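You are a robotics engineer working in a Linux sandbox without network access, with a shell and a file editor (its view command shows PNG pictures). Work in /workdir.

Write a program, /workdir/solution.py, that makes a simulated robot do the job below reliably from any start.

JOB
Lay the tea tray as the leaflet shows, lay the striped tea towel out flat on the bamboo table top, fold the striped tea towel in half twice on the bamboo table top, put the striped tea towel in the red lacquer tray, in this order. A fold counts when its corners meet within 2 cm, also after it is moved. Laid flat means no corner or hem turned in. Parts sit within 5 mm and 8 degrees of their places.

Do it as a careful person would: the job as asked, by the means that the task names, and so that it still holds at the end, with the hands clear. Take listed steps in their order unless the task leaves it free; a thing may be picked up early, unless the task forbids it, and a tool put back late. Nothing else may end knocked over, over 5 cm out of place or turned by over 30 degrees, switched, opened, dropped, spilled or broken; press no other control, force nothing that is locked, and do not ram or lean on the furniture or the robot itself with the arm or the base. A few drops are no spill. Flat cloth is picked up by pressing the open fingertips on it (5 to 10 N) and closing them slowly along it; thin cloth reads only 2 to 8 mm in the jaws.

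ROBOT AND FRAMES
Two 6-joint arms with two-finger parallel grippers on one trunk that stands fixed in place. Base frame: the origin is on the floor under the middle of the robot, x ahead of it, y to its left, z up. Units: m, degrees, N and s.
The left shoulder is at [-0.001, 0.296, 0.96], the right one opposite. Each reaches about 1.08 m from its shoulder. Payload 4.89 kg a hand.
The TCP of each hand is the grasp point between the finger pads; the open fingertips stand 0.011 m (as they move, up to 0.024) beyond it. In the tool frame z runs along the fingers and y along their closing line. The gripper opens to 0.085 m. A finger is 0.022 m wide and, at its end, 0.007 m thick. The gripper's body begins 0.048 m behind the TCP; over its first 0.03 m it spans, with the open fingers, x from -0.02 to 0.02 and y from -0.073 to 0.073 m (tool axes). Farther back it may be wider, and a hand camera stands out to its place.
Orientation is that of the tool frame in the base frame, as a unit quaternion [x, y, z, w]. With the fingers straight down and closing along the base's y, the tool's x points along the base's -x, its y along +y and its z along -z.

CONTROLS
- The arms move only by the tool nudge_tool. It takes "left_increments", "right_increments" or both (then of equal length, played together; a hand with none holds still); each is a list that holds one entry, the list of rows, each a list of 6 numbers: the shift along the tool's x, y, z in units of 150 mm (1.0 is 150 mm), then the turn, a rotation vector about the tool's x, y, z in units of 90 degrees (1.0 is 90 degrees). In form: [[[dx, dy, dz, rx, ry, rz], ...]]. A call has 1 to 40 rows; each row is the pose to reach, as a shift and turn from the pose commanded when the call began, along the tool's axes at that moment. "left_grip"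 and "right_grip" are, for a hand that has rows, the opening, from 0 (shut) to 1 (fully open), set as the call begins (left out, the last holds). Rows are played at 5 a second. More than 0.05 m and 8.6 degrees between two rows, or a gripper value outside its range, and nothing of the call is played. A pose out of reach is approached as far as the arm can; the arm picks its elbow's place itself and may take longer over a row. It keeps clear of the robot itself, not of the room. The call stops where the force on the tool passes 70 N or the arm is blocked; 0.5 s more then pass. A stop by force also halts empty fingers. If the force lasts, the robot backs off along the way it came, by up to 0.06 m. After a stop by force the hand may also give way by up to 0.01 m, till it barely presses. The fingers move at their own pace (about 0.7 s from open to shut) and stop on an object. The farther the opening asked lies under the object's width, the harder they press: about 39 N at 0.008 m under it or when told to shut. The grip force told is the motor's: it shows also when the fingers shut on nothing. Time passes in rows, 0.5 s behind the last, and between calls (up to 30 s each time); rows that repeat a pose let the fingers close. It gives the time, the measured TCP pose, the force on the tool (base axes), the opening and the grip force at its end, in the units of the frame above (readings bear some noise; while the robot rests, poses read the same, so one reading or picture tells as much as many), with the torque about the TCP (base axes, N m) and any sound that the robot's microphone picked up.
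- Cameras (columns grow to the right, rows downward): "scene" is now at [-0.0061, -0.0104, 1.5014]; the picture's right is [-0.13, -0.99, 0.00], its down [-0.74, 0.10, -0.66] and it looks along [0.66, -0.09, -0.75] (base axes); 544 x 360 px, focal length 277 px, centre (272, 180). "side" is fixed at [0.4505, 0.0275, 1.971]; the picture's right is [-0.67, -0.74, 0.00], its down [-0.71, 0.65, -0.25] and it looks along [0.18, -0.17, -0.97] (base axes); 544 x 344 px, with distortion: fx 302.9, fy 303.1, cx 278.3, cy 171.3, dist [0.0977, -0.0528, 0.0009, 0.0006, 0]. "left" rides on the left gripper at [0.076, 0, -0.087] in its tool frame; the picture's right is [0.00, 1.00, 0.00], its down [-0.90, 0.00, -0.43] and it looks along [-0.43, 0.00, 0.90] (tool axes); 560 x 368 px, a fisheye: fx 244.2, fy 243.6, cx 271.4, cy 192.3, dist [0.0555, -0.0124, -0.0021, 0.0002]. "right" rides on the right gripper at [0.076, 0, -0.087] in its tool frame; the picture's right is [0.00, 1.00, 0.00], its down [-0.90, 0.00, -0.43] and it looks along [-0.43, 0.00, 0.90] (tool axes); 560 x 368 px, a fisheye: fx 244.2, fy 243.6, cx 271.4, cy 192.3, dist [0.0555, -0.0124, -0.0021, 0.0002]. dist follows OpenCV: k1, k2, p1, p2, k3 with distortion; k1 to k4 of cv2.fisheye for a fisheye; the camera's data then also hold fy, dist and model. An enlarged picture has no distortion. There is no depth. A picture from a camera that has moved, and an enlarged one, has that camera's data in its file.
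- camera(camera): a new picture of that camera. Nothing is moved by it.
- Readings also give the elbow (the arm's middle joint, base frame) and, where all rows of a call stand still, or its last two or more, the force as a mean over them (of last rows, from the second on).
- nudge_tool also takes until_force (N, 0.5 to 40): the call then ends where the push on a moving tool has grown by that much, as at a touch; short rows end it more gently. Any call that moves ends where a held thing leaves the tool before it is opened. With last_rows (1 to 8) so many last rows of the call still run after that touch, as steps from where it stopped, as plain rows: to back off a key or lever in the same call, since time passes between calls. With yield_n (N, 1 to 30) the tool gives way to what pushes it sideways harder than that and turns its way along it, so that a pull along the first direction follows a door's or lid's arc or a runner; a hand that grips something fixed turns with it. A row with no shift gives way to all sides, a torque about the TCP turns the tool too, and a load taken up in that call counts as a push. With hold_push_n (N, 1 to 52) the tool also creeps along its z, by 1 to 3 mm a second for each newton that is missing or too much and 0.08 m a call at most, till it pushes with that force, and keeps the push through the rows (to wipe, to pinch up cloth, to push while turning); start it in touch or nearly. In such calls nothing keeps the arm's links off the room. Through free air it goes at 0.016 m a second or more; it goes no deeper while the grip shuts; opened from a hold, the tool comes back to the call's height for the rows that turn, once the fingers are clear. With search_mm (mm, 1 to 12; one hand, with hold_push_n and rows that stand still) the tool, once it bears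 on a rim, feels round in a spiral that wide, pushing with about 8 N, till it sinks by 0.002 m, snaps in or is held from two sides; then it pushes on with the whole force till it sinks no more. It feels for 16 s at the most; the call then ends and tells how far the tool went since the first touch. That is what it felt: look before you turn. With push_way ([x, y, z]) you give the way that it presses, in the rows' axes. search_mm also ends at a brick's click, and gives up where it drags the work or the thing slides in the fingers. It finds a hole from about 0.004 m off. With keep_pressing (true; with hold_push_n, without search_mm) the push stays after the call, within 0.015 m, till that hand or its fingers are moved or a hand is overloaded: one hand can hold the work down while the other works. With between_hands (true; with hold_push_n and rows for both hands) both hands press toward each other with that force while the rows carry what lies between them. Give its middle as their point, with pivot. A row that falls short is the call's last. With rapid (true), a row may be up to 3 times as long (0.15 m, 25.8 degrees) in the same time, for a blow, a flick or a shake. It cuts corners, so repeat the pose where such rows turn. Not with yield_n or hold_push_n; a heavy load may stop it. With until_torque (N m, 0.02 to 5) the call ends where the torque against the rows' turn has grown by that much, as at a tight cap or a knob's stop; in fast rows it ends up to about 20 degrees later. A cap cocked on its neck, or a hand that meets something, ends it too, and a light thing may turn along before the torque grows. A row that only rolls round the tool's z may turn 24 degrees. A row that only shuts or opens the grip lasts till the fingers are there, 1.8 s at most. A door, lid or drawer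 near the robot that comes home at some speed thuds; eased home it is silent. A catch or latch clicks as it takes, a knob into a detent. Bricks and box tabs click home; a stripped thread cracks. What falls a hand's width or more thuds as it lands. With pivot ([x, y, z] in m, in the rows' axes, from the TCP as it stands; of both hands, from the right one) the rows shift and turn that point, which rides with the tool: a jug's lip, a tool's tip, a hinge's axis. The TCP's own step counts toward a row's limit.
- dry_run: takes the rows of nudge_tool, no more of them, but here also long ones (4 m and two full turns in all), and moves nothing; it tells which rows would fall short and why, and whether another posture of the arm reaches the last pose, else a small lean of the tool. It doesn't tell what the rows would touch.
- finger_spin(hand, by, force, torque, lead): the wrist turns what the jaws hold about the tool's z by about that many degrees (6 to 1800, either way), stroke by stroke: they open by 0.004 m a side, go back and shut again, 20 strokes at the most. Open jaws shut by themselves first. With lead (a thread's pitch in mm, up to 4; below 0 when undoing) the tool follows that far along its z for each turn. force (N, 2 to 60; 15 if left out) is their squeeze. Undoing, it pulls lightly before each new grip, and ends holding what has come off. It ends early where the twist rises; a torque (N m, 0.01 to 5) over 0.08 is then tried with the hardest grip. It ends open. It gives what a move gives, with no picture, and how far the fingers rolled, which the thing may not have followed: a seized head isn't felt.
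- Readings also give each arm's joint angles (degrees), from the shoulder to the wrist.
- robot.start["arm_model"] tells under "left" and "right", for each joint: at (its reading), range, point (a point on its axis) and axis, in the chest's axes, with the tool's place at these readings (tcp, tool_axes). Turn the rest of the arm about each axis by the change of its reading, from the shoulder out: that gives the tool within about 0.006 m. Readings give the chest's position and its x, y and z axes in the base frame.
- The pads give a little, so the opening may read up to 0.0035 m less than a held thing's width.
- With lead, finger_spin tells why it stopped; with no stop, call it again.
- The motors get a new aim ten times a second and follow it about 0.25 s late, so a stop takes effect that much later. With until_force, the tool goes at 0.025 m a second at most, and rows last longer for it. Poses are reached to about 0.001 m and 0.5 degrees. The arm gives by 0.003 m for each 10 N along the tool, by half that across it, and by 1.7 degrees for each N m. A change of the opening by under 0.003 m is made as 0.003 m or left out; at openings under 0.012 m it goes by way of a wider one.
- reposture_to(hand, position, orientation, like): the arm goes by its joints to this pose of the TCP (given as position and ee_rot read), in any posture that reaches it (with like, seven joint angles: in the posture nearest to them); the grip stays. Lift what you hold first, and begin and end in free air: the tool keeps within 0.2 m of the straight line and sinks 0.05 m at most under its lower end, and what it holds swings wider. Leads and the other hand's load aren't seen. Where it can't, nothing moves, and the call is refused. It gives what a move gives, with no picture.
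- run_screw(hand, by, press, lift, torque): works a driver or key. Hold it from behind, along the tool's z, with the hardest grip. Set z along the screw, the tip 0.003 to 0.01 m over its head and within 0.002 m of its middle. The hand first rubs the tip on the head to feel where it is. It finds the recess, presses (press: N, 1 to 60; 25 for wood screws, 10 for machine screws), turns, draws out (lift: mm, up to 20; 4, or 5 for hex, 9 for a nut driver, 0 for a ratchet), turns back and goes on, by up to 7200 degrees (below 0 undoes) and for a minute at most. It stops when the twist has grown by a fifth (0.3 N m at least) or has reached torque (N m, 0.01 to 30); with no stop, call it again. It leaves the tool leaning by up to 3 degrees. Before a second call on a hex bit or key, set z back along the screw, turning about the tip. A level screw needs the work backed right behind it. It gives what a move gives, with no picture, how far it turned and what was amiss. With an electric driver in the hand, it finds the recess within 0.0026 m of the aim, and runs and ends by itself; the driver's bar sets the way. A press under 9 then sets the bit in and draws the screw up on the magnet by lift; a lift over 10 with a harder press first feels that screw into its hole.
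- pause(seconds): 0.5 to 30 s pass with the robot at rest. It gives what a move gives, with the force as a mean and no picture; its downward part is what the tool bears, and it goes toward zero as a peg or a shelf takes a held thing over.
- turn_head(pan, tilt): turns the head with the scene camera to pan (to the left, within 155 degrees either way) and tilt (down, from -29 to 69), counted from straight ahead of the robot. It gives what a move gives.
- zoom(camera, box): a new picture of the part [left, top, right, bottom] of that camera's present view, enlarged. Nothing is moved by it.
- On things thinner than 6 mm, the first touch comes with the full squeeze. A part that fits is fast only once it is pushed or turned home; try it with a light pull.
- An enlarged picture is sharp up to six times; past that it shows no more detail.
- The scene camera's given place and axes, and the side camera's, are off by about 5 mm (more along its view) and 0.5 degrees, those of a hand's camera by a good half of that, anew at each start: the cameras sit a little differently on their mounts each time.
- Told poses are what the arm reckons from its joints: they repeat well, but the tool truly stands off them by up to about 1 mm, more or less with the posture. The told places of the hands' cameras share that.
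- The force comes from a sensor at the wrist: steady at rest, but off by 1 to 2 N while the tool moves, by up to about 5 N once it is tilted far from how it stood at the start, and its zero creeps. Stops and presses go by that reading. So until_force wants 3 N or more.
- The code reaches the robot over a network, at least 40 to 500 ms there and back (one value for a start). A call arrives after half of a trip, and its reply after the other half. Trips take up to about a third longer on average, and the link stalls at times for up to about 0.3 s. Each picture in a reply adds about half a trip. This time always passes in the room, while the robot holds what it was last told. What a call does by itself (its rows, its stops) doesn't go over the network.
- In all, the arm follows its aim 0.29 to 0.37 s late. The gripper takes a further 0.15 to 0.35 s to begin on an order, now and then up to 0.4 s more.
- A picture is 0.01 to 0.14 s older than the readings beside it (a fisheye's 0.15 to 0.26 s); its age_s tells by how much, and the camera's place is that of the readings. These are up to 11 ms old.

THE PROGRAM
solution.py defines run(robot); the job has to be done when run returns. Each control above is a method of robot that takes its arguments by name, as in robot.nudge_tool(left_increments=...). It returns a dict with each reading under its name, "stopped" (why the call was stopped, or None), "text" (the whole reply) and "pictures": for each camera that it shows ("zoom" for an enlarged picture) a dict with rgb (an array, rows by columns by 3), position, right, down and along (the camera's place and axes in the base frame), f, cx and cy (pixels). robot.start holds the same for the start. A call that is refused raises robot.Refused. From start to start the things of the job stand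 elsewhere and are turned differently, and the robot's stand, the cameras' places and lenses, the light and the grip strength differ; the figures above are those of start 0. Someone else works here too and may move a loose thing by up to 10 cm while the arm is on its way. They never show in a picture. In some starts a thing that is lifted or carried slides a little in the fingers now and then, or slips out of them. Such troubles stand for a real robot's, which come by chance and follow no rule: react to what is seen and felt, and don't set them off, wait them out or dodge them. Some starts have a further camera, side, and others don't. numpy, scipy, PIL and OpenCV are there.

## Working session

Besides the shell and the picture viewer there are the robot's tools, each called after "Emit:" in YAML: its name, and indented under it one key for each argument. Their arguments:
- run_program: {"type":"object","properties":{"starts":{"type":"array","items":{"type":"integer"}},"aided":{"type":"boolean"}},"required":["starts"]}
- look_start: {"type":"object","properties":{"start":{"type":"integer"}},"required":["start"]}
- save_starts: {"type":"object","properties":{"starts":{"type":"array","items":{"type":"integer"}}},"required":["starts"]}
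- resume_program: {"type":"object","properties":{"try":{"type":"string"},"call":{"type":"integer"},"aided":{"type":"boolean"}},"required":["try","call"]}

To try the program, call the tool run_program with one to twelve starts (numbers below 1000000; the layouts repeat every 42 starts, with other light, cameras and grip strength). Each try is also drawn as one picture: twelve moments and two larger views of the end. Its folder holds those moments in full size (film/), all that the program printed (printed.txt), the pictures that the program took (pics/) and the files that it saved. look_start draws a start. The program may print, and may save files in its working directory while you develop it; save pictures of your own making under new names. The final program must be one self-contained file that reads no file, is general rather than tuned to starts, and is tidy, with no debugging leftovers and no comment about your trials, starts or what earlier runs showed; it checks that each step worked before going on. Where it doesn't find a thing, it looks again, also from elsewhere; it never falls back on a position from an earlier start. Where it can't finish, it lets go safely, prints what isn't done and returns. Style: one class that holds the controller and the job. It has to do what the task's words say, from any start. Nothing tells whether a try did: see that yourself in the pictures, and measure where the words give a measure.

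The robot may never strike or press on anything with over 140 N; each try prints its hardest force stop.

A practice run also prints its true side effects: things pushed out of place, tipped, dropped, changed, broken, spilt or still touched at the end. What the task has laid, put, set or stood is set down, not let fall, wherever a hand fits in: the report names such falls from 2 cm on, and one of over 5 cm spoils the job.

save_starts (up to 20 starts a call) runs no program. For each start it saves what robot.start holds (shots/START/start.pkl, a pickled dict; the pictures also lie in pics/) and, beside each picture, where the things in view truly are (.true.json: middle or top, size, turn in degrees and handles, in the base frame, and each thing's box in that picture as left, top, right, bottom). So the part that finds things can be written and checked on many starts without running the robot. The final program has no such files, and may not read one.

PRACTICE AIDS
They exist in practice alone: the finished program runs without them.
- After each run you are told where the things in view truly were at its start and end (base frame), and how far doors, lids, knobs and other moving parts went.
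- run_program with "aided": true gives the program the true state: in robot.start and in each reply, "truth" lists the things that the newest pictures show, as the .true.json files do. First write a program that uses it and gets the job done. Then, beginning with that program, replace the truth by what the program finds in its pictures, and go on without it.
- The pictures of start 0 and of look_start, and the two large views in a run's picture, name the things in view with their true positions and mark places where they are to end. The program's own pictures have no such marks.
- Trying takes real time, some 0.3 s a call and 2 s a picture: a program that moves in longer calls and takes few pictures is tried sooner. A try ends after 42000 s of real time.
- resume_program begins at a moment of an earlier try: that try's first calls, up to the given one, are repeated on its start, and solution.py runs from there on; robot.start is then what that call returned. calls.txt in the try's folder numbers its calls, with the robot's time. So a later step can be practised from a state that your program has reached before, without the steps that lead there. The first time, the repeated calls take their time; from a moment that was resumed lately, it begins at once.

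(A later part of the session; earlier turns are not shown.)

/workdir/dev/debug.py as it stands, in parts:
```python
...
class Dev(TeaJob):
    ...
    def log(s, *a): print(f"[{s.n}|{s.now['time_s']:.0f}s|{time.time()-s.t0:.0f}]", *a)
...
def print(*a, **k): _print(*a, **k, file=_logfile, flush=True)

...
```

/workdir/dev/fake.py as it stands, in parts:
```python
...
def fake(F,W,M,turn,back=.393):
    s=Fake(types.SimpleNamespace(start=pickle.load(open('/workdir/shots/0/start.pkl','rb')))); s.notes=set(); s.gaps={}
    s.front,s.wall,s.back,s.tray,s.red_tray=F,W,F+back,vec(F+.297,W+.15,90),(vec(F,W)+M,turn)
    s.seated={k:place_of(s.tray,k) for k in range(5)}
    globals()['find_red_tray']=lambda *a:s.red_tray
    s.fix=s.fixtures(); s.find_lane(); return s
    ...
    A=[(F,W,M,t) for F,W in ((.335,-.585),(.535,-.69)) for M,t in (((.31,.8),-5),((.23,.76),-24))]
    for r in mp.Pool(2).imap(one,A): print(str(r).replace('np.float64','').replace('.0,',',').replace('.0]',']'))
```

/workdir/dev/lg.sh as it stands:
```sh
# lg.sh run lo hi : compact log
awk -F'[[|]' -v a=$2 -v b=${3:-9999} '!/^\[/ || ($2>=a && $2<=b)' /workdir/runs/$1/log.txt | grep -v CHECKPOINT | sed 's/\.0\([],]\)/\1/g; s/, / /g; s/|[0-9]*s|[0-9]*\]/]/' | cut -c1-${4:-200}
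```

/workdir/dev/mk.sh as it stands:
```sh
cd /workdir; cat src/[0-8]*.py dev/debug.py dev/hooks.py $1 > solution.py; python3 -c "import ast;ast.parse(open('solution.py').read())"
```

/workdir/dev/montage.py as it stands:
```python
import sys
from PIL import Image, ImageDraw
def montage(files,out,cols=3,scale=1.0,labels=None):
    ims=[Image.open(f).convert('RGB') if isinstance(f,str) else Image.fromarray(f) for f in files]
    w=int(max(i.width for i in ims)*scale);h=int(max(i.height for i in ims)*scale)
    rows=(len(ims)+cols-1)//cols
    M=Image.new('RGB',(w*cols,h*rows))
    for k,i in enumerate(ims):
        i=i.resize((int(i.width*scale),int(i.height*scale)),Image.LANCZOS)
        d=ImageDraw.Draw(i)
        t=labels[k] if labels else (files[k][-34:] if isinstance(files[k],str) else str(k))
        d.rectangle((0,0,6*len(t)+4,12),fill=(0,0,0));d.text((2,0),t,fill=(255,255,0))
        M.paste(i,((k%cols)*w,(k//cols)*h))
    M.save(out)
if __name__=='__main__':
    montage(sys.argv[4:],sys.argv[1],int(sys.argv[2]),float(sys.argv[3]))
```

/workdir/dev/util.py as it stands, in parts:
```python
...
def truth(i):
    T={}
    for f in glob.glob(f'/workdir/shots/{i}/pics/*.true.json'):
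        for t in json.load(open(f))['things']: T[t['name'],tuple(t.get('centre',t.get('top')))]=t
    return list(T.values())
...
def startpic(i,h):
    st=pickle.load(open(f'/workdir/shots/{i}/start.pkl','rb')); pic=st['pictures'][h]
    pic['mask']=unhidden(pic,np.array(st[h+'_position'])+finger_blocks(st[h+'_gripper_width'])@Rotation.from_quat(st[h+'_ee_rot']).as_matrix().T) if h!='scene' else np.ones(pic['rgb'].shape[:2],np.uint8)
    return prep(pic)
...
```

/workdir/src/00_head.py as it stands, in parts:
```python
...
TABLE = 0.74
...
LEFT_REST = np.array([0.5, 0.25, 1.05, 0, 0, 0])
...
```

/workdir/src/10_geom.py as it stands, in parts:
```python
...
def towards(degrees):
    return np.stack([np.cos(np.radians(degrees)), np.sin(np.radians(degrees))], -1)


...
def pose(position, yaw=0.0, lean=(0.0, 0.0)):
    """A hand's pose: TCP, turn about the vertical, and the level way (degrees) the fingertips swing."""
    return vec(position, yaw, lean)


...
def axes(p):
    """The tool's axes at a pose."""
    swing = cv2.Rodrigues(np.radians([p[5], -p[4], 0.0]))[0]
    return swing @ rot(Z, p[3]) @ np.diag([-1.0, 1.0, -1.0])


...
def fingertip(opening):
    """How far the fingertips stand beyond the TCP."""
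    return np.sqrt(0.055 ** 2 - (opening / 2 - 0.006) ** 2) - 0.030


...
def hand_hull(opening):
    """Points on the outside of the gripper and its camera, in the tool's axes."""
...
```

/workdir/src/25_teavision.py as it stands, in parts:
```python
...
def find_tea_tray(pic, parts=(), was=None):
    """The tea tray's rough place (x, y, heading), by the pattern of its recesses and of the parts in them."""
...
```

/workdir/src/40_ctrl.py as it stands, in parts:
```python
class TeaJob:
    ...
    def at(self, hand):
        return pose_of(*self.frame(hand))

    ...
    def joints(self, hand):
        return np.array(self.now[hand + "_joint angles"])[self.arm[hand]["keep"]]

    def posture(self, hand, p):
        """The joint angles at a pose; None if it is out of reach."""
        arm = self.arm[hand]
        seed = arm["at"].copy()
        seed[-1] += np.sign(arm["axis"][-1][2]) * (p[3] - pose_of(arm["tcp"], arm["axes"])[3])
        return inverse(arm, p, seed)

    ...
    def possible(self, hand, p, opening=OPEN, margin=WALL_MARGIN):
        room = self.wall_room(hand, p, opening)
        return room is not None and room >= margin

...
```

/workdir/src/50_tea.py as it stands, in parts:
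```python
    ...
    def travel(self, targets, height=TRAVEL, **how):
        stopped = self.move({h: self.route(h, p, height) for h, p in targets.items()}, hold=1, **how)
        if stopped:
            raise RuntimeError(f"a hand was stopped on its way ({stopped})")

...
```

```bash
cd /workdir; sh dev/lg.sh 031_start4 0 400 220
```

```text
[152] TOWEL check0 [[19 612 1] [369 606 1] [379 320 2] [26 316 2]] 0.99 0.751 [0 0.0847]
[152] SHEET True ([353 290 358 297] 0.0037 [1 2 5 3]) area 0.997
[156] pinch {'left': [0.6275 0.0035 0.7658 -88.8815 0 -0] 'right': [0.6324 -0.25 0.7658 91.1185 -0 0]}  [0.0024 0.0028]
[158] TOWEL carry [[-62 620 36] [-65 599 40] [-54 317 35] [-59 323 32]] 0.08 0.95 [0.0024 0.0028]
[160] TOWEL carry [[68 619 11] [72 605 11] [67 318 1] [67 323 6]] 0.51 0.761 [0.0024 0.0028]
[162] TOWEL laid [[68 619 11] [72 605 11] [67 318 1] [67 323 6]] 0.51 0.761 [0.0024 0.0028]
[162]    tips [[230 595 10] [230 342 12]] [[1.9 1 1.2] [-0.7 -1.4 1.2]]
[167] TOWEL check1 [[68 619 11] [72 605 10] [67 318 1] [67 323 6]] 0.52 0.754 [0.0224 0.0851]
[167] SHEET True ([177 295 177 305] 0.0045 [4 3 0 4]) area 1.018
[176] TOWEL check1 [[326 574 9] [311 571 10] [29 608 1] [33 608 6]] 0.51 0.753 [0.0851 0.0851]
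[176] SHEET True ([296 174 303 178] 0.0036 [3 1 4 5]) area 1.009
[185] TOWEL check1 [[283 585 10] [268 580 10] [-16 593 -6] [-13 593 3]] 0.51 0.754 [0.0851 0.0851]
[185] SHEET False ([292 174 300 178] 0.0168 [3 1 4 12]) area 0.994
JUT [-0.0215 0.2743 0.2846 -0.0187]
[189] TOWEL under [[283 585 10] [268 580 10] [-16 593 -6] [-13 593 3]] 0.51 0.754 [0.0598 0.0605]
[189]    tips [[-5 560 -7] [-16 460 -7]] [[1.8 0.1 0.4] [-0.1 0.1 1.7]]
[192] TOWEL scoop [[283 585 10] [268 580 10] [-15 589 8] [-12 592 10]] 0.51 0.758 [0.0301 0.0304]
[192]    tips [[-9 570 7] [-13 449 7]] [[1.7 -0.4 0.2] [-0.2 0.8 1]]
[195] TOWEL scoop [[282 585 11] [268 581 11] [-14 587 14] [-12 589 17]] 0.51 0.763 [0.0024 0.0024]
[195]    tips [[-10 578 5] [-12 441 5]] [[1.7 -4.9 0.7] [-0.2 5.1 2.2]]
[197] TOWEL carry [[278 586 10] [264 581 11] [3 584 68] [6 588 69]] 0.47 0.817 [0.0024 0.0024]
[199] TOWEL turning [[278 586 10] [264 581 11] [3 584 68] [6 588 69]] 0.47 0.817 [0.0024 0.0024]
[199]    tips [[7 575 58] [4 442 58]] [[2 -9.7 0.2] [-0.2 10.1 1.4]]
[201] TOWEL carry [[275 586 9] [261 581 10] [72 583 123] [72 588 122]] 0.37 0.873 [0.0024 0.0024]
[203] TOWEL turning [[275 586 9] [261 581 10] [72 583 123] [72 588 122]] 0.37 0.872 [0.0024 0.0024]
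[203]    tips [[74 574 112] [70 440 114]] [[1.3 -15.1 -0.2] [0.2 15.9 1.5]]
[205] TOWEL carry [[273 587 9] [259 581 10] [186 582 115] [183 586 114]] 0.27 0.862 [0.0024 0.0024]
[207] TOWEL turning [[273 587 9] [259 581 10] [186 582 115] [183 586 114]] 0.27 0.862 [0.0024 0.0024]
[207]    tips [[187 573 104] [180 436 103]] [[0.2 -17.3 -0.1] [0.8 17.9 1.7]]
[209] TOWEL carry [[282 585 7] [267 582 6] [274 580 21] [270 582 22]] 0.26 0.771 [0.0028 0.0028]
[211] TOWEL turning [[281 585 7] [267 582 6] [274 580 22] [270 582 22]] 0.26 0.771 [0.0028 0.0028]
[211]    tips [[272 573 11] [262 431 12]] [[-1.2 -19 3.2] [0.8 18.2 2.6]]
[214] TOWEL opened [[282 587 1] [271 587 1] [282 580 15] [280 582 13]] 0.26 0.765 [0.0203 0.0196]
[214]    tips [[272 570 12] [263 433 13]] [[1 0.3 0.3] [-0.2 0.7 1.7]]
[215] SHORT left [0.7048 0.0359 0.7826 0.1204 -0.1953 -35.747] [0.7065 0.0447 0.7815 0.4795 0.2593 -34.1875] time_s: 443.4 | left_position: [0.7065 0.0447 0.7815] | left_ee_rot: [-0.004 0.956 -0.294 0.001] | left_force: 
[215] SHORT right [0.6964 -0.21 0.7835 -163.0932 0.1458 35.4611] [0.6961 -0.2184 0.7838 -163.6551 0.4189 33.8875] time_s: 443.4 | left_position: [0.7065 0.0447 0.7815] | left_ee_rot: [-0.004 0.956 -0.294 0.001] | left_fo
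[218] TOWEL check2 [[282 587 5] [271 586 5] [282 579 13] [282 582 7]] 0.26 0.757 [0.0203 0.0851]
[218] SHEET True ([148 178 148 183] 0.0029 [4 2 2 2]) area 1.030
[218] END
```

```bash
cd /workdir; cat dev/lk2.py dev/sum.py dev/fs.py dev/t31.py dev/util.py; ls runs/031_start4 | head -80; cat runs/031_start4/printed.txt | head
```

```text
# usage: lk2.py cols width run:lo-hi ...
exec(open('/workdir/dev/util.py').read())
a=sys.argv; w=int(a[2]); L=[]
for spec in a[3:]:
    r,g=spec.split(':'); lo,hi=map(int,(g.split('-')*2)[:2])
    L+=[lookpic(f) for f in sorted(glob.glob(f'/workdir/runs/{r.replace("_","_start")}/look*.pkl')) if lo<=int(f.split('look')[-1][:-4])<=hi]
im=lambda p:cv2.resize(p['rgb'],(w,w*p['rgb'].shape[0]//p['rgb'].shape[1]),interpolation=cv2.INTER_AREA)
montage([im(p) for p in L],'view/m.jpg',int(a[1]),1,[p['file'].split('start')[-1][:-4].replace('look','')+' '+p['tag'] for p in L])
import glob,re,sys,numpy as np
for d in sorted(glob.glob('/workdir/runs/'+sys.argv[1]+'*'),key=lambda d:(int(d.split('start')[1]),d)):
    L=open(d+'/log.txt').read().splitlines(); print('==',d.split('/')[-1],*[l.split('VARIANT')[1] for l in L if 'VARIANT' in l],[l.split(']')[0] for l in L if l.startswith('[')][-1]); row=''
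    for l in L:
        n=l[1:].split('|')[0]
        if ' pinch {' in l: row+=' p'+'R'*('retry' in l)+'/'.join('%.1f'%(1000*x) for x in eval(l[l.rindex('['):]))
        if 'TOWEL check' in l:
            row+=' open '+l.split(']]')[1].split()[0]; c=np.array(eval(l[l.index('[['):l.index(']]')+2])); k=l.split('check')[1][0]
            D=np.sort([np.linalg.norm(c[i]-c[j]) for i in range(4) for j in range(i)])
            if k=='1': row+=' FOLD1 %.0f %.0f'%tuple(D[:2])
            if k=='2': row+=' FOLD2 %.0f'%D[-1]+str(np.ptp(c,axis=0))
        if '] hang_taut' in l: row+=' t%.0f'%(1000*float(l.split('->')[1]))
        for a,b in (('] lay_doubled','DOUBLED'),('] take_short_edge','short'),('] take_edge','edge'),('] draw_over','DRAWN'),('] lay_flat','FLAT'),('] stroke_out','STROKE'),('] fetch','FETCH'),('] SHORT','(short!)'),('] STOP','(stop!)'),('] GAP','(gap!)')):
            if a in l: row+=' '+b
        if 'SHEET' in l: print('  ',n,row,l.split('SHEET')[1].replace('.0,',',').replace('.0]',']')); row=''
        if 'anew' in l or 'Stopped' in l: row+=' !'+l.split(':')[1][:45]
    print('   END',row,[l for l in L if l][-1][:120])
# fold summary: python3 dev/fs.py '025*' 1|2
import glob,sys,re,numpy as np
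for d in sorted(glob.glob('/workdir/runs/'+sys.argv[1]),key=lambda d:(int(d.split('start')[1]),d)):
    L=open(d+'/log.txt').read().splitlines()
    for i,l in enumerate(L):
        if 'TOWEL check'+sys.argv[2] in l:
            j=max(k for k in range(i) if 'TOWEL check' in L[k])
            if 'check'+sys.argv[2] in L[j]: continue
            print('==',d.split('/')[-1],L[j].split('|')[0][1:],l.split('|')[0][1:])
            for m in L[j:i+1]:
                if 'TOWEL' in m and 'laid' not in m: print('  ',m.split('TOWEL')[1].replace(', ',' ')[:120])
                if ' tips' in m: print('        ',m.split('tips')[1].split(']]')[0].replace('.0','').replace(', ',' '))
exec(open('/workdir/dev/util.py').read())
ims=[];names=[]
for p in looks(sys.argv[1],'survey'):
    t=p['truth']['striped tea towel'][0]
    fs=sorted(glob.glob(p['file'].rsplit('/',1)[0]+'/state*.pkl'))
    s=pickle.load(open(fs[-1],'rb'))
    if s['lane'] is None: s['lane']=s['wall']+.46
    v=towel_view(p,vec(s['front']+.2,s['lane']),.31,s['front'])
    if covered(v)<.3 or lies_open(v): continue
    e=short_edges(v); marks=[]
    if e: marks=list(np.linspace(e[0][1],e[0][4][0],12))
    ims.append(drawview(p,v,marks,t['own_corners'])); names.append(p['file'][5:-4].replace('start','').replace('look','')+' %d'%len(e))
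montage(ims[:30],'view/m.jpg',6,.8,names); print(len(ims))
import glob, json, pickle, sys
sys.path.insert(0,'/workdir/dev')
from montage import montage
from PIL import Image
for f in sorted(glob.glob('/workdir/src/[0-3]*.py')): exec(compile(open(f).read(),f,'exec'))
np.set_printoptions(precision=4, suppress=True, linewidth=200)
def truth(i):
    T={}
    for f in glob.glob(f'/workdir/shots/{i}/pics/*.true.json'):
        for t in json.load(open(f))['things']: T[t['name'],tuple(t.get('centre',t.get('top')))]=t
    return list(T.values())
def prep(pic):
    pic['tone']=(pic['rgb'].astype(np.float32)+1)/wood_colour(pic['rgb'],pic['mask']); return pic
def startpic(i,h):
    st=pickle.load(open(f'/workdir/shots/{i}/start.pkl','rb')); pic=st['pictures'][h]
    pic['mask']=unhidden(pic,np.array(st[h+'_position'])+finger_blocks(st[h+'_gripper_width'])@Rotation.from_quat(st[h+'_ee_rot']).as_matrix().T) if h!='scene' else np.ones(pic['rgb'].shape[:2],np.uint8)
    return prep(pic)
def filepic(f):
    pic={k:(np.array(v) if isinstance(v,list) else v) for k,v in json.load(open(f.replace('.png','.json'))).items()}
    pic['rgb']=np.array(Image.open(f).convert('RGB')); pic['mask']=np.ones(pic['rgb'].shape[:2],np.uint8)
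    return prep(pic)
def disp(tone,seen=None):
    im=np.clip(tone*np.array([190,150,95]),0,255).astype(np.uint8)
    if seen is not None: im[~seen]=im[~seen]//2+np.array([60,0,60],np.uint8)
    return im
def flip(im): return np.ascontiguousarray(im[::-1,::-1])
def lookpic(f):
    p=pickle.load(open(f,'rb')); im=cv2.imdecode(p.pop('png'),cv2.IMREAD_UNCHANGED); p['rgb']=np.ascontiguousarray(im[...,:3]); p['mask']=np.ascontiguousarray(im[...,3]); p['file']=f
    return prep(p)
def looks(pat,tag=None):
    out=[]
    for f in sorted(glob.glob(f'/workdir/runs/{pat}/**/look*.pkl',recursive=True)):
        p=lookpic(f)
        if tag is None or p['tag']==tag: out.append(p)
    return out
def drawview(pic,view,marks=(),truthc=None):
    tone,seen=sample(pic,view['points']); im=np.ascontiguousarray(disp(tone,seen)); o=view['points'][0,0,:2]
    px=lambda p:tuple(np.round((np.asarray(p)[:2]-o)/VIEW_STEP).astype(int)[::-1].tolist())
    im[view['towel']&~grown(view['towel'],-1)]=(255,255,0)
    tips=find_tips(view)
    for t,d,f in tips: cv2.line(im,px(t),px(t+.026*d),(255,0,0) if f<1 else (0,0,255),1)
    for c in truthc if truthc is not None else []: cv2.circle(im,px(c),3,(255,0,255),1)
    for m in marks: cv2.circle(im,px(m),2,(0,255,0),-1)
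    im=flip(im)
    for t,d,f in tips:
        u=px(t); cv2.putText(im,'%.1f'%f,(im.shape[1]-u[0]+3,im.shape[0]-u[1]),0,.35,(0,0,0),1)
    return im
calls.txt
film
film.png
log.txt
look152.pkl
look158.pkl
look160.pkl
look161.pkl
look162.pkl
look167.pkl
look176.pkl
look185.pkl
look188.pkl
look189.pkl
look191.pkl
look192.pkl
look194.pkl
look195.pkl
look197.pkl
look198.pkl
look199.pkl
look201.pkl
look202.pkl
look203.pkl
look205.pkl
look206.pkl
look207.pkl
look209.pkl
look210.pkl
look211.pkl
look213.pkl
look214.pkl
look218.pkl
pics
printed.txt
solution.py
state152.pkl
state167.pkl
state176.pkl
state185.pkl
state218.pkl
```

```bash
cd /workdir/dev; cat > t34.py <<'E'
from fake import *
rows=[]
for i in range(32):
    T={t['name']:t for t in truth(i)}
    t=[v for k,v in T.items() if 'table' in k][0]; r=[v for k,v in T.items() if 'lacquer' in k][0]
    c=t.get('top',t.get('centre')); F,W=c[0]-.345,c[1]-.465; m=r.get('centre',r.get('top'))
    rows.append((round(F,3),round(W,3),i,round(m[0]-F,3),round(m[1]-W,3),r.get('turn',r.get('yaw',r.get('turn_deg')))))
for r in sorted(rows): print(r,end=' ')
print(list(T['red lacquer tray'].items()))
s=fake(.335,-.69,(.23,.77),0); print(s.arm['right']['range'],s.arm['right']['point'])
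for F in (.36,.345,.335):
  p=pose((F-.015,s.lane-.03,TABLE-.028),-3,45*towards(87)); p=p-pose(axes(p)@(0,-.03,fingertip(.06))); print(F,s.posture('right',p))
E
python3 t34.py
```

```text
Traceback (most recent call last):
  File "/workdir/dev/t34.py", line 5, in <module>
    t=[v for k,v in T.items() if 'table' in k][0]; r=[v for k,v in T.items() if 'lacquer' in k][0]
      ~~~~~~~~~~~~~~~~~~~~~~~~~~~~~~~~~~~~~~~~^^^
IndexError: list index out of range
```

```bash
cd /workdir/dev; python3 - <<'E'
import json,glob
d=json.load(open(glob.glob('/workdir/shots/3/pics/*scene.true.json')[0])); print(d.keys())
for t in d['things']: print(str(t)[:330])
print({k:str(v)[:500] for k,v in d.items() if k!='things'})
E
```

```text
dict_keys(['time_s', 'things'])
{'name': 'clay teapot', 'centre': [0.504, -0.56, 0.767], 'size': [0.12, 0.066, 0.055], 'yaw': -89.0, 'tilt': 0, 'foot_top_z': [0.74, 0.795], 'box': [362, 171, 387, 188]}
{'name': 'teapot lid', 'centre': [0.438, -0.346, 0.754], 'size': [0.049, 0.049, 0.028], 'yaw': 131.0, 'tilt': 0, 'foot_top_z': [0.74, 0.768], 'box': [324, 199, 336, 209]}
{'name': 'small tea cup', 'centre': [0.512, -0.445, 0.756], 'size': [0.05, 0.049, 0.033], 'yaw': 67.0, 'tilt': 0, 'foot_top_z': [0.74, 0.773], 'box': [341, 177, 353, 189]}
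{'name': 'small tea cup', 'centre': [0.432, -0.44, 0.756], 'size': [0.05, 0.049, 0.033], 'yaw': -9.0, 'tilt': 0, 'foot_top_z': [0.74, 0.773], 'box': [348, 192, 361, 205]}
{'name': 'small tea cup', 'centre': [0.501, -0.226, 0.756], 'size': [0.05, 0.049, 0.033], 'yaw': 33.0, 'tilt': 0, 'foot_top_z': [0.74, 0.773], 'box': [291, 188, 303, 200]}
{'name': 'striped tea towel', 'centre': [0.705, -0.121, 0.763], 'corners': [[0.63, -0.14, 0.756], [0.677, -0.247, 0.741], [0.837, -0.104, 0.741], [0.72, -0.003, 0.741]], 'top_z': 0.815, 'own_corners': [[0.72, -0.003, 0.741], [0.67, -0.123, 0.741], [0.677, -0.247, 0.741], [0.837, -0.104, 0.741]], 'lies_open': 0.26, 'box': [237, 1
{'name': 'towel tray', 'top': [0.545, 0.129, 0.744], 'size': [0.207, 0.237], 'yaw': -88.0}
{'name': 'red lacquer tray', 'centre': [0.545, 0.129, 0.749], 'size': [0.215, 0.245, 0.018], 'yaw': -88.0, 'tilt': 0, 'foot_top_z': [0.74, 0.758], 'box': [179, 174, 239, 235]}
{'time_s': '0.0'}
```

```bash
cd /workdir/dev; cat > t34.py <<'E'
from fake import *
rows=[]
for i in range(32):
    T={t['name']:t for t in truth(i)}
    r=T['red lacquer tray']; m=r['centre']
    t=None
    for c in ('scene','right'):
        t=t if t is not None else find_tea_tray(startpic(i,c))
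    if t is None: print(i,'none'); continue
    F,W=t[0]-.297,t[1]-.15
    rows.append((round(F,2),round(W,2),i,round(m[0]-F,2),round(m[1]-W,2),r['yaw']+90))
for r in sorted(rows): print(str(r).replace('np.float64',''),end=' ')
s=fake(.335,-.69,(.23,.77),0); print(s.arm['right']['range'],s.arm['right']['point'])
for F in (.36,.345,.335):
  p=pose((F-.015,s.lane-.03,TABLE-.028),-3,45*towards(87)); p=p-pose(axes(p)@(0,-.03,fingertip(.06))); print(F,s.posture('right',p))
E
python3 t34.py
```

```text
0 none
11 none
17 none
20 noneTraceback (most recent call last):
  File "/workdir/dev/t34.py", line 5, in <module>
    r=T['red lacquer tray']; m=r['centre']
      ~^^^^^^^^^^^^^^^^^^^^
KeyError: 'red lacquer tray'
```

```bash
cd /workdir/dev; sed -i "s/    r=T\['red lacquer tray'\]; m=r\['centre'\]/    r=T.get('red lacquer tray',{'centre':(0,0),'yaw':0}); m=r['centre']/" t34.py; python3 t34.py
```

```text
0 none
11 none
17 none
20 none
((0.33), (-0.69), 21, (0.22), (0.75), -8.0) ((0.36), (-0.61), 29, (0.31), (0.77), -6.0) ((0.37), (-0.63), 3, (0.17), (0.76), 2.0) ((0.38), (-0.58), 24, (0.15), (0.77), 3.0) ((0.39), (-0.63), 13, (0.23), (0.76), -24.0) ((0.42), (-0.58), 22, (0.31), (0.77), -14.0) ((0.43), (-0.59), 12, (0.22), (0.75), 2.0) ((0.43), (-0.58), 4, (0.28), (0.78), -5.0) ((0.43), (-0.58), 9, (0.26), (0.78), -8.0) ((0.43), (-0.58), 16, (0.23), (0.78), 2.0) ((0.43), (-0.58), 25, (0.23), (0.76), -17.0) ((0.44), (-0.69), 27, (0.22), (0.79), -9.0) ((0.44), (-0.68), 8, (0.15), (0.79), -5.0) ((0.44), (-0.65), 18, (0.19), (0.76), 9.0) ((0.44), (-0.6), 1, (0.3), (0.81), -5.0) ((0.44), (-0.6), 10, (0.25), (0.8), -6.0) ((0.44), (-0.6), 30, (0.18), (0.79), 18.0) ((0.44), (-0.59), 2, (0.2), (0.79), -13.0) ((0.44), (-0.58), 7, (0.22), (0.77), 9.0) ((0.44), (-0.58), 15, (0.18), (0.76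), -19.0) ((0.48), (-0.63), 23, (0.25), (0.78), -1.0) ((0.48), (-0.62), 14, (0.28), (0.73), -3.0) ((0.49), (-0.64), 19, (0.15), (0.77), 1.0) ((0.49), (-0.64), 28, (0.17), (0.79), -4.0) ((0.52), (-0.63), 26, (0.2), (0.77), -10.0) ((0.53), (-0.68), 6, (0.19), (0.75), 4.0) ((0.54), (-0.68), 5, (0.24), (0.76), -19.0) ((0.54), (-0.64), 31, (-0.54), (0.64), 90) [[-170.  170.]
 [ -95.  112.]
 [   2.  164.]
 [ -66.  273.]
 [-170.  170.]
 [-175.  175.]] [[ 0.0599 -0.4198  0.9599]
 [ 0.0769 -0.2828  0.9599]
 [-0.0417 -0.4002  1.3722]
 [ 0.3361 -0.447   1.2785]
 [ 0.3517 -0.3209  1.2785]
 [ 0.4509 -0.3332  1.1785]]
0.36 [-29.2075  23.312  159.2705 158.7518  50.6174 -34.8479]
0.345 None
0.335 None
```

```bash
cd /workdir/dev; cat > t33.py <<'E'
from fake import *
for F,W in ((.33,-.69),(.33,-.64),(.33,-.585),(.38,-.585),(.38,-.64)):
  s=fake(F,W,(.23,.77),0); print(F,W)
  for lean in (35,45,55):
    row=''
    for way in (87,91,95,99,103,107):
        ok=True; xs=[]
        for inside,height,opening in ((-.005,0,.06),(-.005,-.024,.05),(.017,-.024,.05),(.017,-.004,.03),(.017,.005,0)):
            p=pose((F,s.lane-.049+inside,TABLE+height),way-90,lean*towards(way)); p=p-pose(axes(p)@(0,-opening/2,fingertip(opening)))
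            hull=p[:3]+hand_hull(opening)@axes(p).T; d=F-.002-hull[hull[:,2]<TABLE+.003,0].max(); p=p+pose(d*X); xs.append(round(-1000*d))
            ok&=s.possible('right',p,opening)
        row+=' %d:%s%s'%(way,'OK' if ok else '--',xs[2::2])
    print('  ',lean,row)
E
python3 t33.py
```

```text
0.33 -0.69
   35  87:--[17, 13] 91:--[21, 13] 95:--[25, 13] 99:--[28, 14] 103:OK[32, 14] 107:OK[35, 14]
   45  87:--[17, 13] 91:--[22, 13] 95:--[27, 13] 99:OK[32, 14] 103:OK[36, 14] 107:OK[41, 14]
   55  87:--[17, 13] 91:OK[24, 13] 95:OK[31, 13] 99:OK[39, 13] 103:OK[46, 14] 107:OK[53, 14]
0.33 -0.64
   35  87:--[17, 13] 91:--[21, 13] 95:--[25, 13] 99:OK[28, 14] 103:OK[32, 14] 107:OK[35, 14]
   45  87:--[17, 13] 91:--[22, 13] 95:--[27, 13] 99:OK[32, 14] 103:OK[36, 14] 107:OK[41, 14]
   55  87:--[17, 13] 91:--[24, 13] 95:OK[31, 13] 99:OK[39, 13] 103:OK[46, 14] 107:OK[53, 14]
0.33 -0.585
   35  87:--[17, 13] 91:OK[21, 13] 95:OK[25, 13] 99:OK[28, 14] 103:OK[32, 14] 107:OK[35, 14]
   45  87:--[17, 13] 91:--[22, 13] 95:--[27, 13] 99:OK[32, 14] 103:OK[36, 14] 107:OK[41, 14]
   55  87:--[17, 13] 91:--[24, 13] 95:OK[31, 13] 99:OK[39, 13] 103:OK[46, 14] 107:OK[53, 14]
0.38 -0.585
   35  87:OK[17, 13] 91:OK[21, 13] 95:OK[25, 13] 99:OK[28, 14] 103:OK[32, 14] 107:OK[35, 14]
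   45  87:OK[17, 13] 91:OK[22, 13] 95:OK[27, 13] 99:OK[32, 14] 103:OK[36, 14] 107:OK[41, 14]
   55  87:OK[17, 13] 91:OK[24, 13] 95:OK[31, 13] 99:OK[39, 13] 103:OK[46, 14] 107:OK[53, 14]
0.38 -0.64
   35  87:OK[17, 13] 91:OK[21, 13] 95:OK[25, 13] 99:OK[28, 14] 103:OK[32, 14] 107:OK[35, 14]
   45  87:OK[17, 13] 91:OK[22, 13] 95:OK[27, 13] 99:OK[32, 14] 103:OK[36, 14] 107:OK[41, 14]
   55  87:OK[17, 13] 91:OK[24, 13] 95:OK[31, 13] 99:OK[39, 13] 103:OK[46, 14] 107:OK[53, 14]
```

```bash
cd /workdir; cat > dev/e18.py <<'E'
def run(robot):
    global S
    s=S=Dev(robot); F=.335; lane=-.69+.455; s.front,s.wall=F,-.69
    s.arm['right']['range'][2,1]+=8
    try:
        s.travel({'left':LEFT_REST})
        for way,dx in ((89,0),(87,0),(87,-.01),(87,-.02)):
            p=pose((F-.02+dx,lane-.032,TABLE-.024),way-90,45*towards(way)); p=p-pose(axes(p)@(0,-.025,fingertip(.05)))
            s.travel({'right':p},TABLE+.1,grip=.05)
            s.log(way,dx,s.posture('right',p),s.joints('right'),s.at('right')-p,[k for k in s.now if 'reach' in k],s.now['right_force'])
    except Exception: print(traceback.format_exc())
E
sh dev/mk.sh dev/e18.py
```

```text
(no output)
```

Emit:
run_program:
  starts: [21]
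  aided: true

```text
start 21: the program ran to its end; ended at 9 s after 5 calls; force stops 0; side effects: none; picture: runs/032_start21/film.png
truly, at the start (base frame, m): clay teapot middle [0.506, -0.584, 0.767], turned -85.0 degrees; teapot lid middle [0.388, -0.628, 0.754], turned -165.0 degrees; small tea cup middle [0.395, -0.541, 0.756], turned -163.0 degrees; small tea cup middle [0.419, -0.425, 0.756], turned 107.0 degrees; small tea cup middle [0.521, -0.302, 0.756], turned -112.0 degrees; striped tea towel middle [0.554, -0.164, 0.76], its own corners [[0.585, -0.063, 0.741], [0.518, -0.161, 0.741], [0.548, -0.278, 0.741], [0.66, -0.086, 0.741]], 23% lying open; bamboo table top top [0.684, -0.22, 0.74], turned -90.0 degrees; towel tray top [0.555, 0.069, 0.744], turned -98.0 degrees; red lacquer tray middle [0.555, 0.069, 0.749], turned -98.0 degrees; tea tray middle [0.634, -0.535, 0.751], turned -90.0 degrees; leaflet middle [0.843, -0.333, 0.873], turned -84.0 degrees
truly, at the end (base frame, m): clay teapot middle [0.506, -0.584, 0.767], turned -85.0 degrees; teapot lid middle [0.388, -0.628, 0.754], turned -165.0 degrees; small tea cup middle [0.395, -0.541, 0.756], turned -163.0 degrees; small tea cup middle [0.419, -0.425, 0.756], turned 107.0 degrees; small tea cup middle [0.521, -0.302, 0.756], turned -112.0 degrees; striped tea towel middle [0.554, -0.164, 0.76], its own corners [[0.585, -0.063, 0.741], [0.518, -0.161, 0.741], [0.548, -0.278, 0.741], [0.66, -0.086, 0.741]], 23% lying open; bamboo table top top [0.684, -0.22, 0.74], turned -90.0 degrees; towel tray top [0.555, 0.069, 0.744], turned -98.0 degrees; red lacquer tray middle [0.555, 0.069, 0.749], turned -98.0 degrees; tea tray middle [0.634, -0.535, 0.751],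 turned -90.0 degrees
```

```bash
cd /workdir; cat runs/032_start21/log.txt | cut -c1-400
```

```text
[2|5s|7] SHORT right [0.315, -0.2646, 0.749, -1.0, 0.7854, 44.9931] [0.3155, -0.2666, 0.8193, -0.8672, 0.4548, 44.5574] time_s: 5.3 | left_position: [0.4998, 0.2494, 1.0499] | left_ee_rot: [-0.001, 1.0, 0.0, 0.0] | left_force: [-0.1, 0.8, 0.0] | left_wrist_torque: [-0.12, -0.04, 0.0] | left_gripper_width: 0.0853 | left_gripper_for
[2|5s|7] 89 0 [-35.6237  19.1717 162.6254 152.1928  54.4132 -44.3114] [-35.6  -9.3 159.  120.2  54.9 -44.3] [ 0.0005 -0.002   0.0703  0.1328 -0.3306 -0.4357] ['right hand out of reach, approached as far as the arm can'] [1.1, -1.6, 0.9]
[3|6s|9] SHORT right [0.3151, -0.2646, 0.749, -3.0, 2.3551, 44.9383] [0.3154, -0.2657, 0.8261, -1.8601, 1.6711, 45.0007] time_s: 6.5 | left_position: [0.4998, 0.2493, 1.0499] | left_ee_rot: [-0.001, 1.0, 0.0, 0.0] | left_force: [-0.5, 0.7, -0.1] | left_wrist_torque: [-0.11, -0.07, 0.0] | left_gripper_width: 0.0853 | left_gripper_fo
[3|6s|9] 87 0 [-36.5202  19.8306 163.7473 154.6698  53.8736 -43.1233] [-36.3 -12.2 159.3 117.9  54.2 -44. ] [ 0.0003 -0.0011  0.0771  1.1399 -0.6841  0.0624] ['right hand out of reach, approached as far as the arm can'] [0.8, -1.7, 0.3]
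[4|8s|10] SHORT right [0.3051, -0.2646, 0.749, -3.0, 2.3551, 44.9383] [0.3145, -0.2654, 0.8282, -1.8601, 1.6696, 44.8949] time_s: 7.5 | left_position: [0.4997, 0.2496, 1.0499] | left_ee_rot: [-0.001, 1.0, 0.0, 0.0] | left_force: [-0.3, 1.0, -0.2] | left_wrist_torque: [-0.14, -0.06, 0.01] | left_gripper_width: 0.0853 | left_gripper_f
[4|8s|10] 87 -0.01 [-38.1964  19.4727 165.3624 154.8894  54.6977 -44.9147] [-36.4 -13.1 159.3 116.9  54.2 -44.1] [ 0.0094 -0.0008  0.0792  1.1399 -0.6855 -0.0435] ['right hand out of reach, approached as far as the arm can'] [0.9, -1.2, 0.0]
[5|9s|12] SHORT right [0.2951, -0.2646, 0.749, -3.0, 2.3551, 44.9383] [0.3145, -0.2654, 0.8281, -1.8601, 1.6696, 44.8949] time_s: 8.6 | left_position: [0.4997, 0.2495, 1.0499] | left_ee_rot: [-0.001, 1.0, 0.0, 0.0] | left_force: [0.0, 1.0, -0.3] | left_wrist_torque: [-0.13, -0.02, 0.0] | left_gripper_width: 0.0853 | left_gripper_for
[5|9s|12] 87 -0.02 [-40.1601  19.0592 166.9967 154.9264  55.6935 -46.9787] [-36.3 -13.1 159.3 116.9  54.2 -44.1] [ 0.0194 -0.0008  0.0791  1.1399 -0.6855 -0.0435] ['right hand out of reach, approached as far as the arm can'] [1.0, -1.1, 0.1]
```

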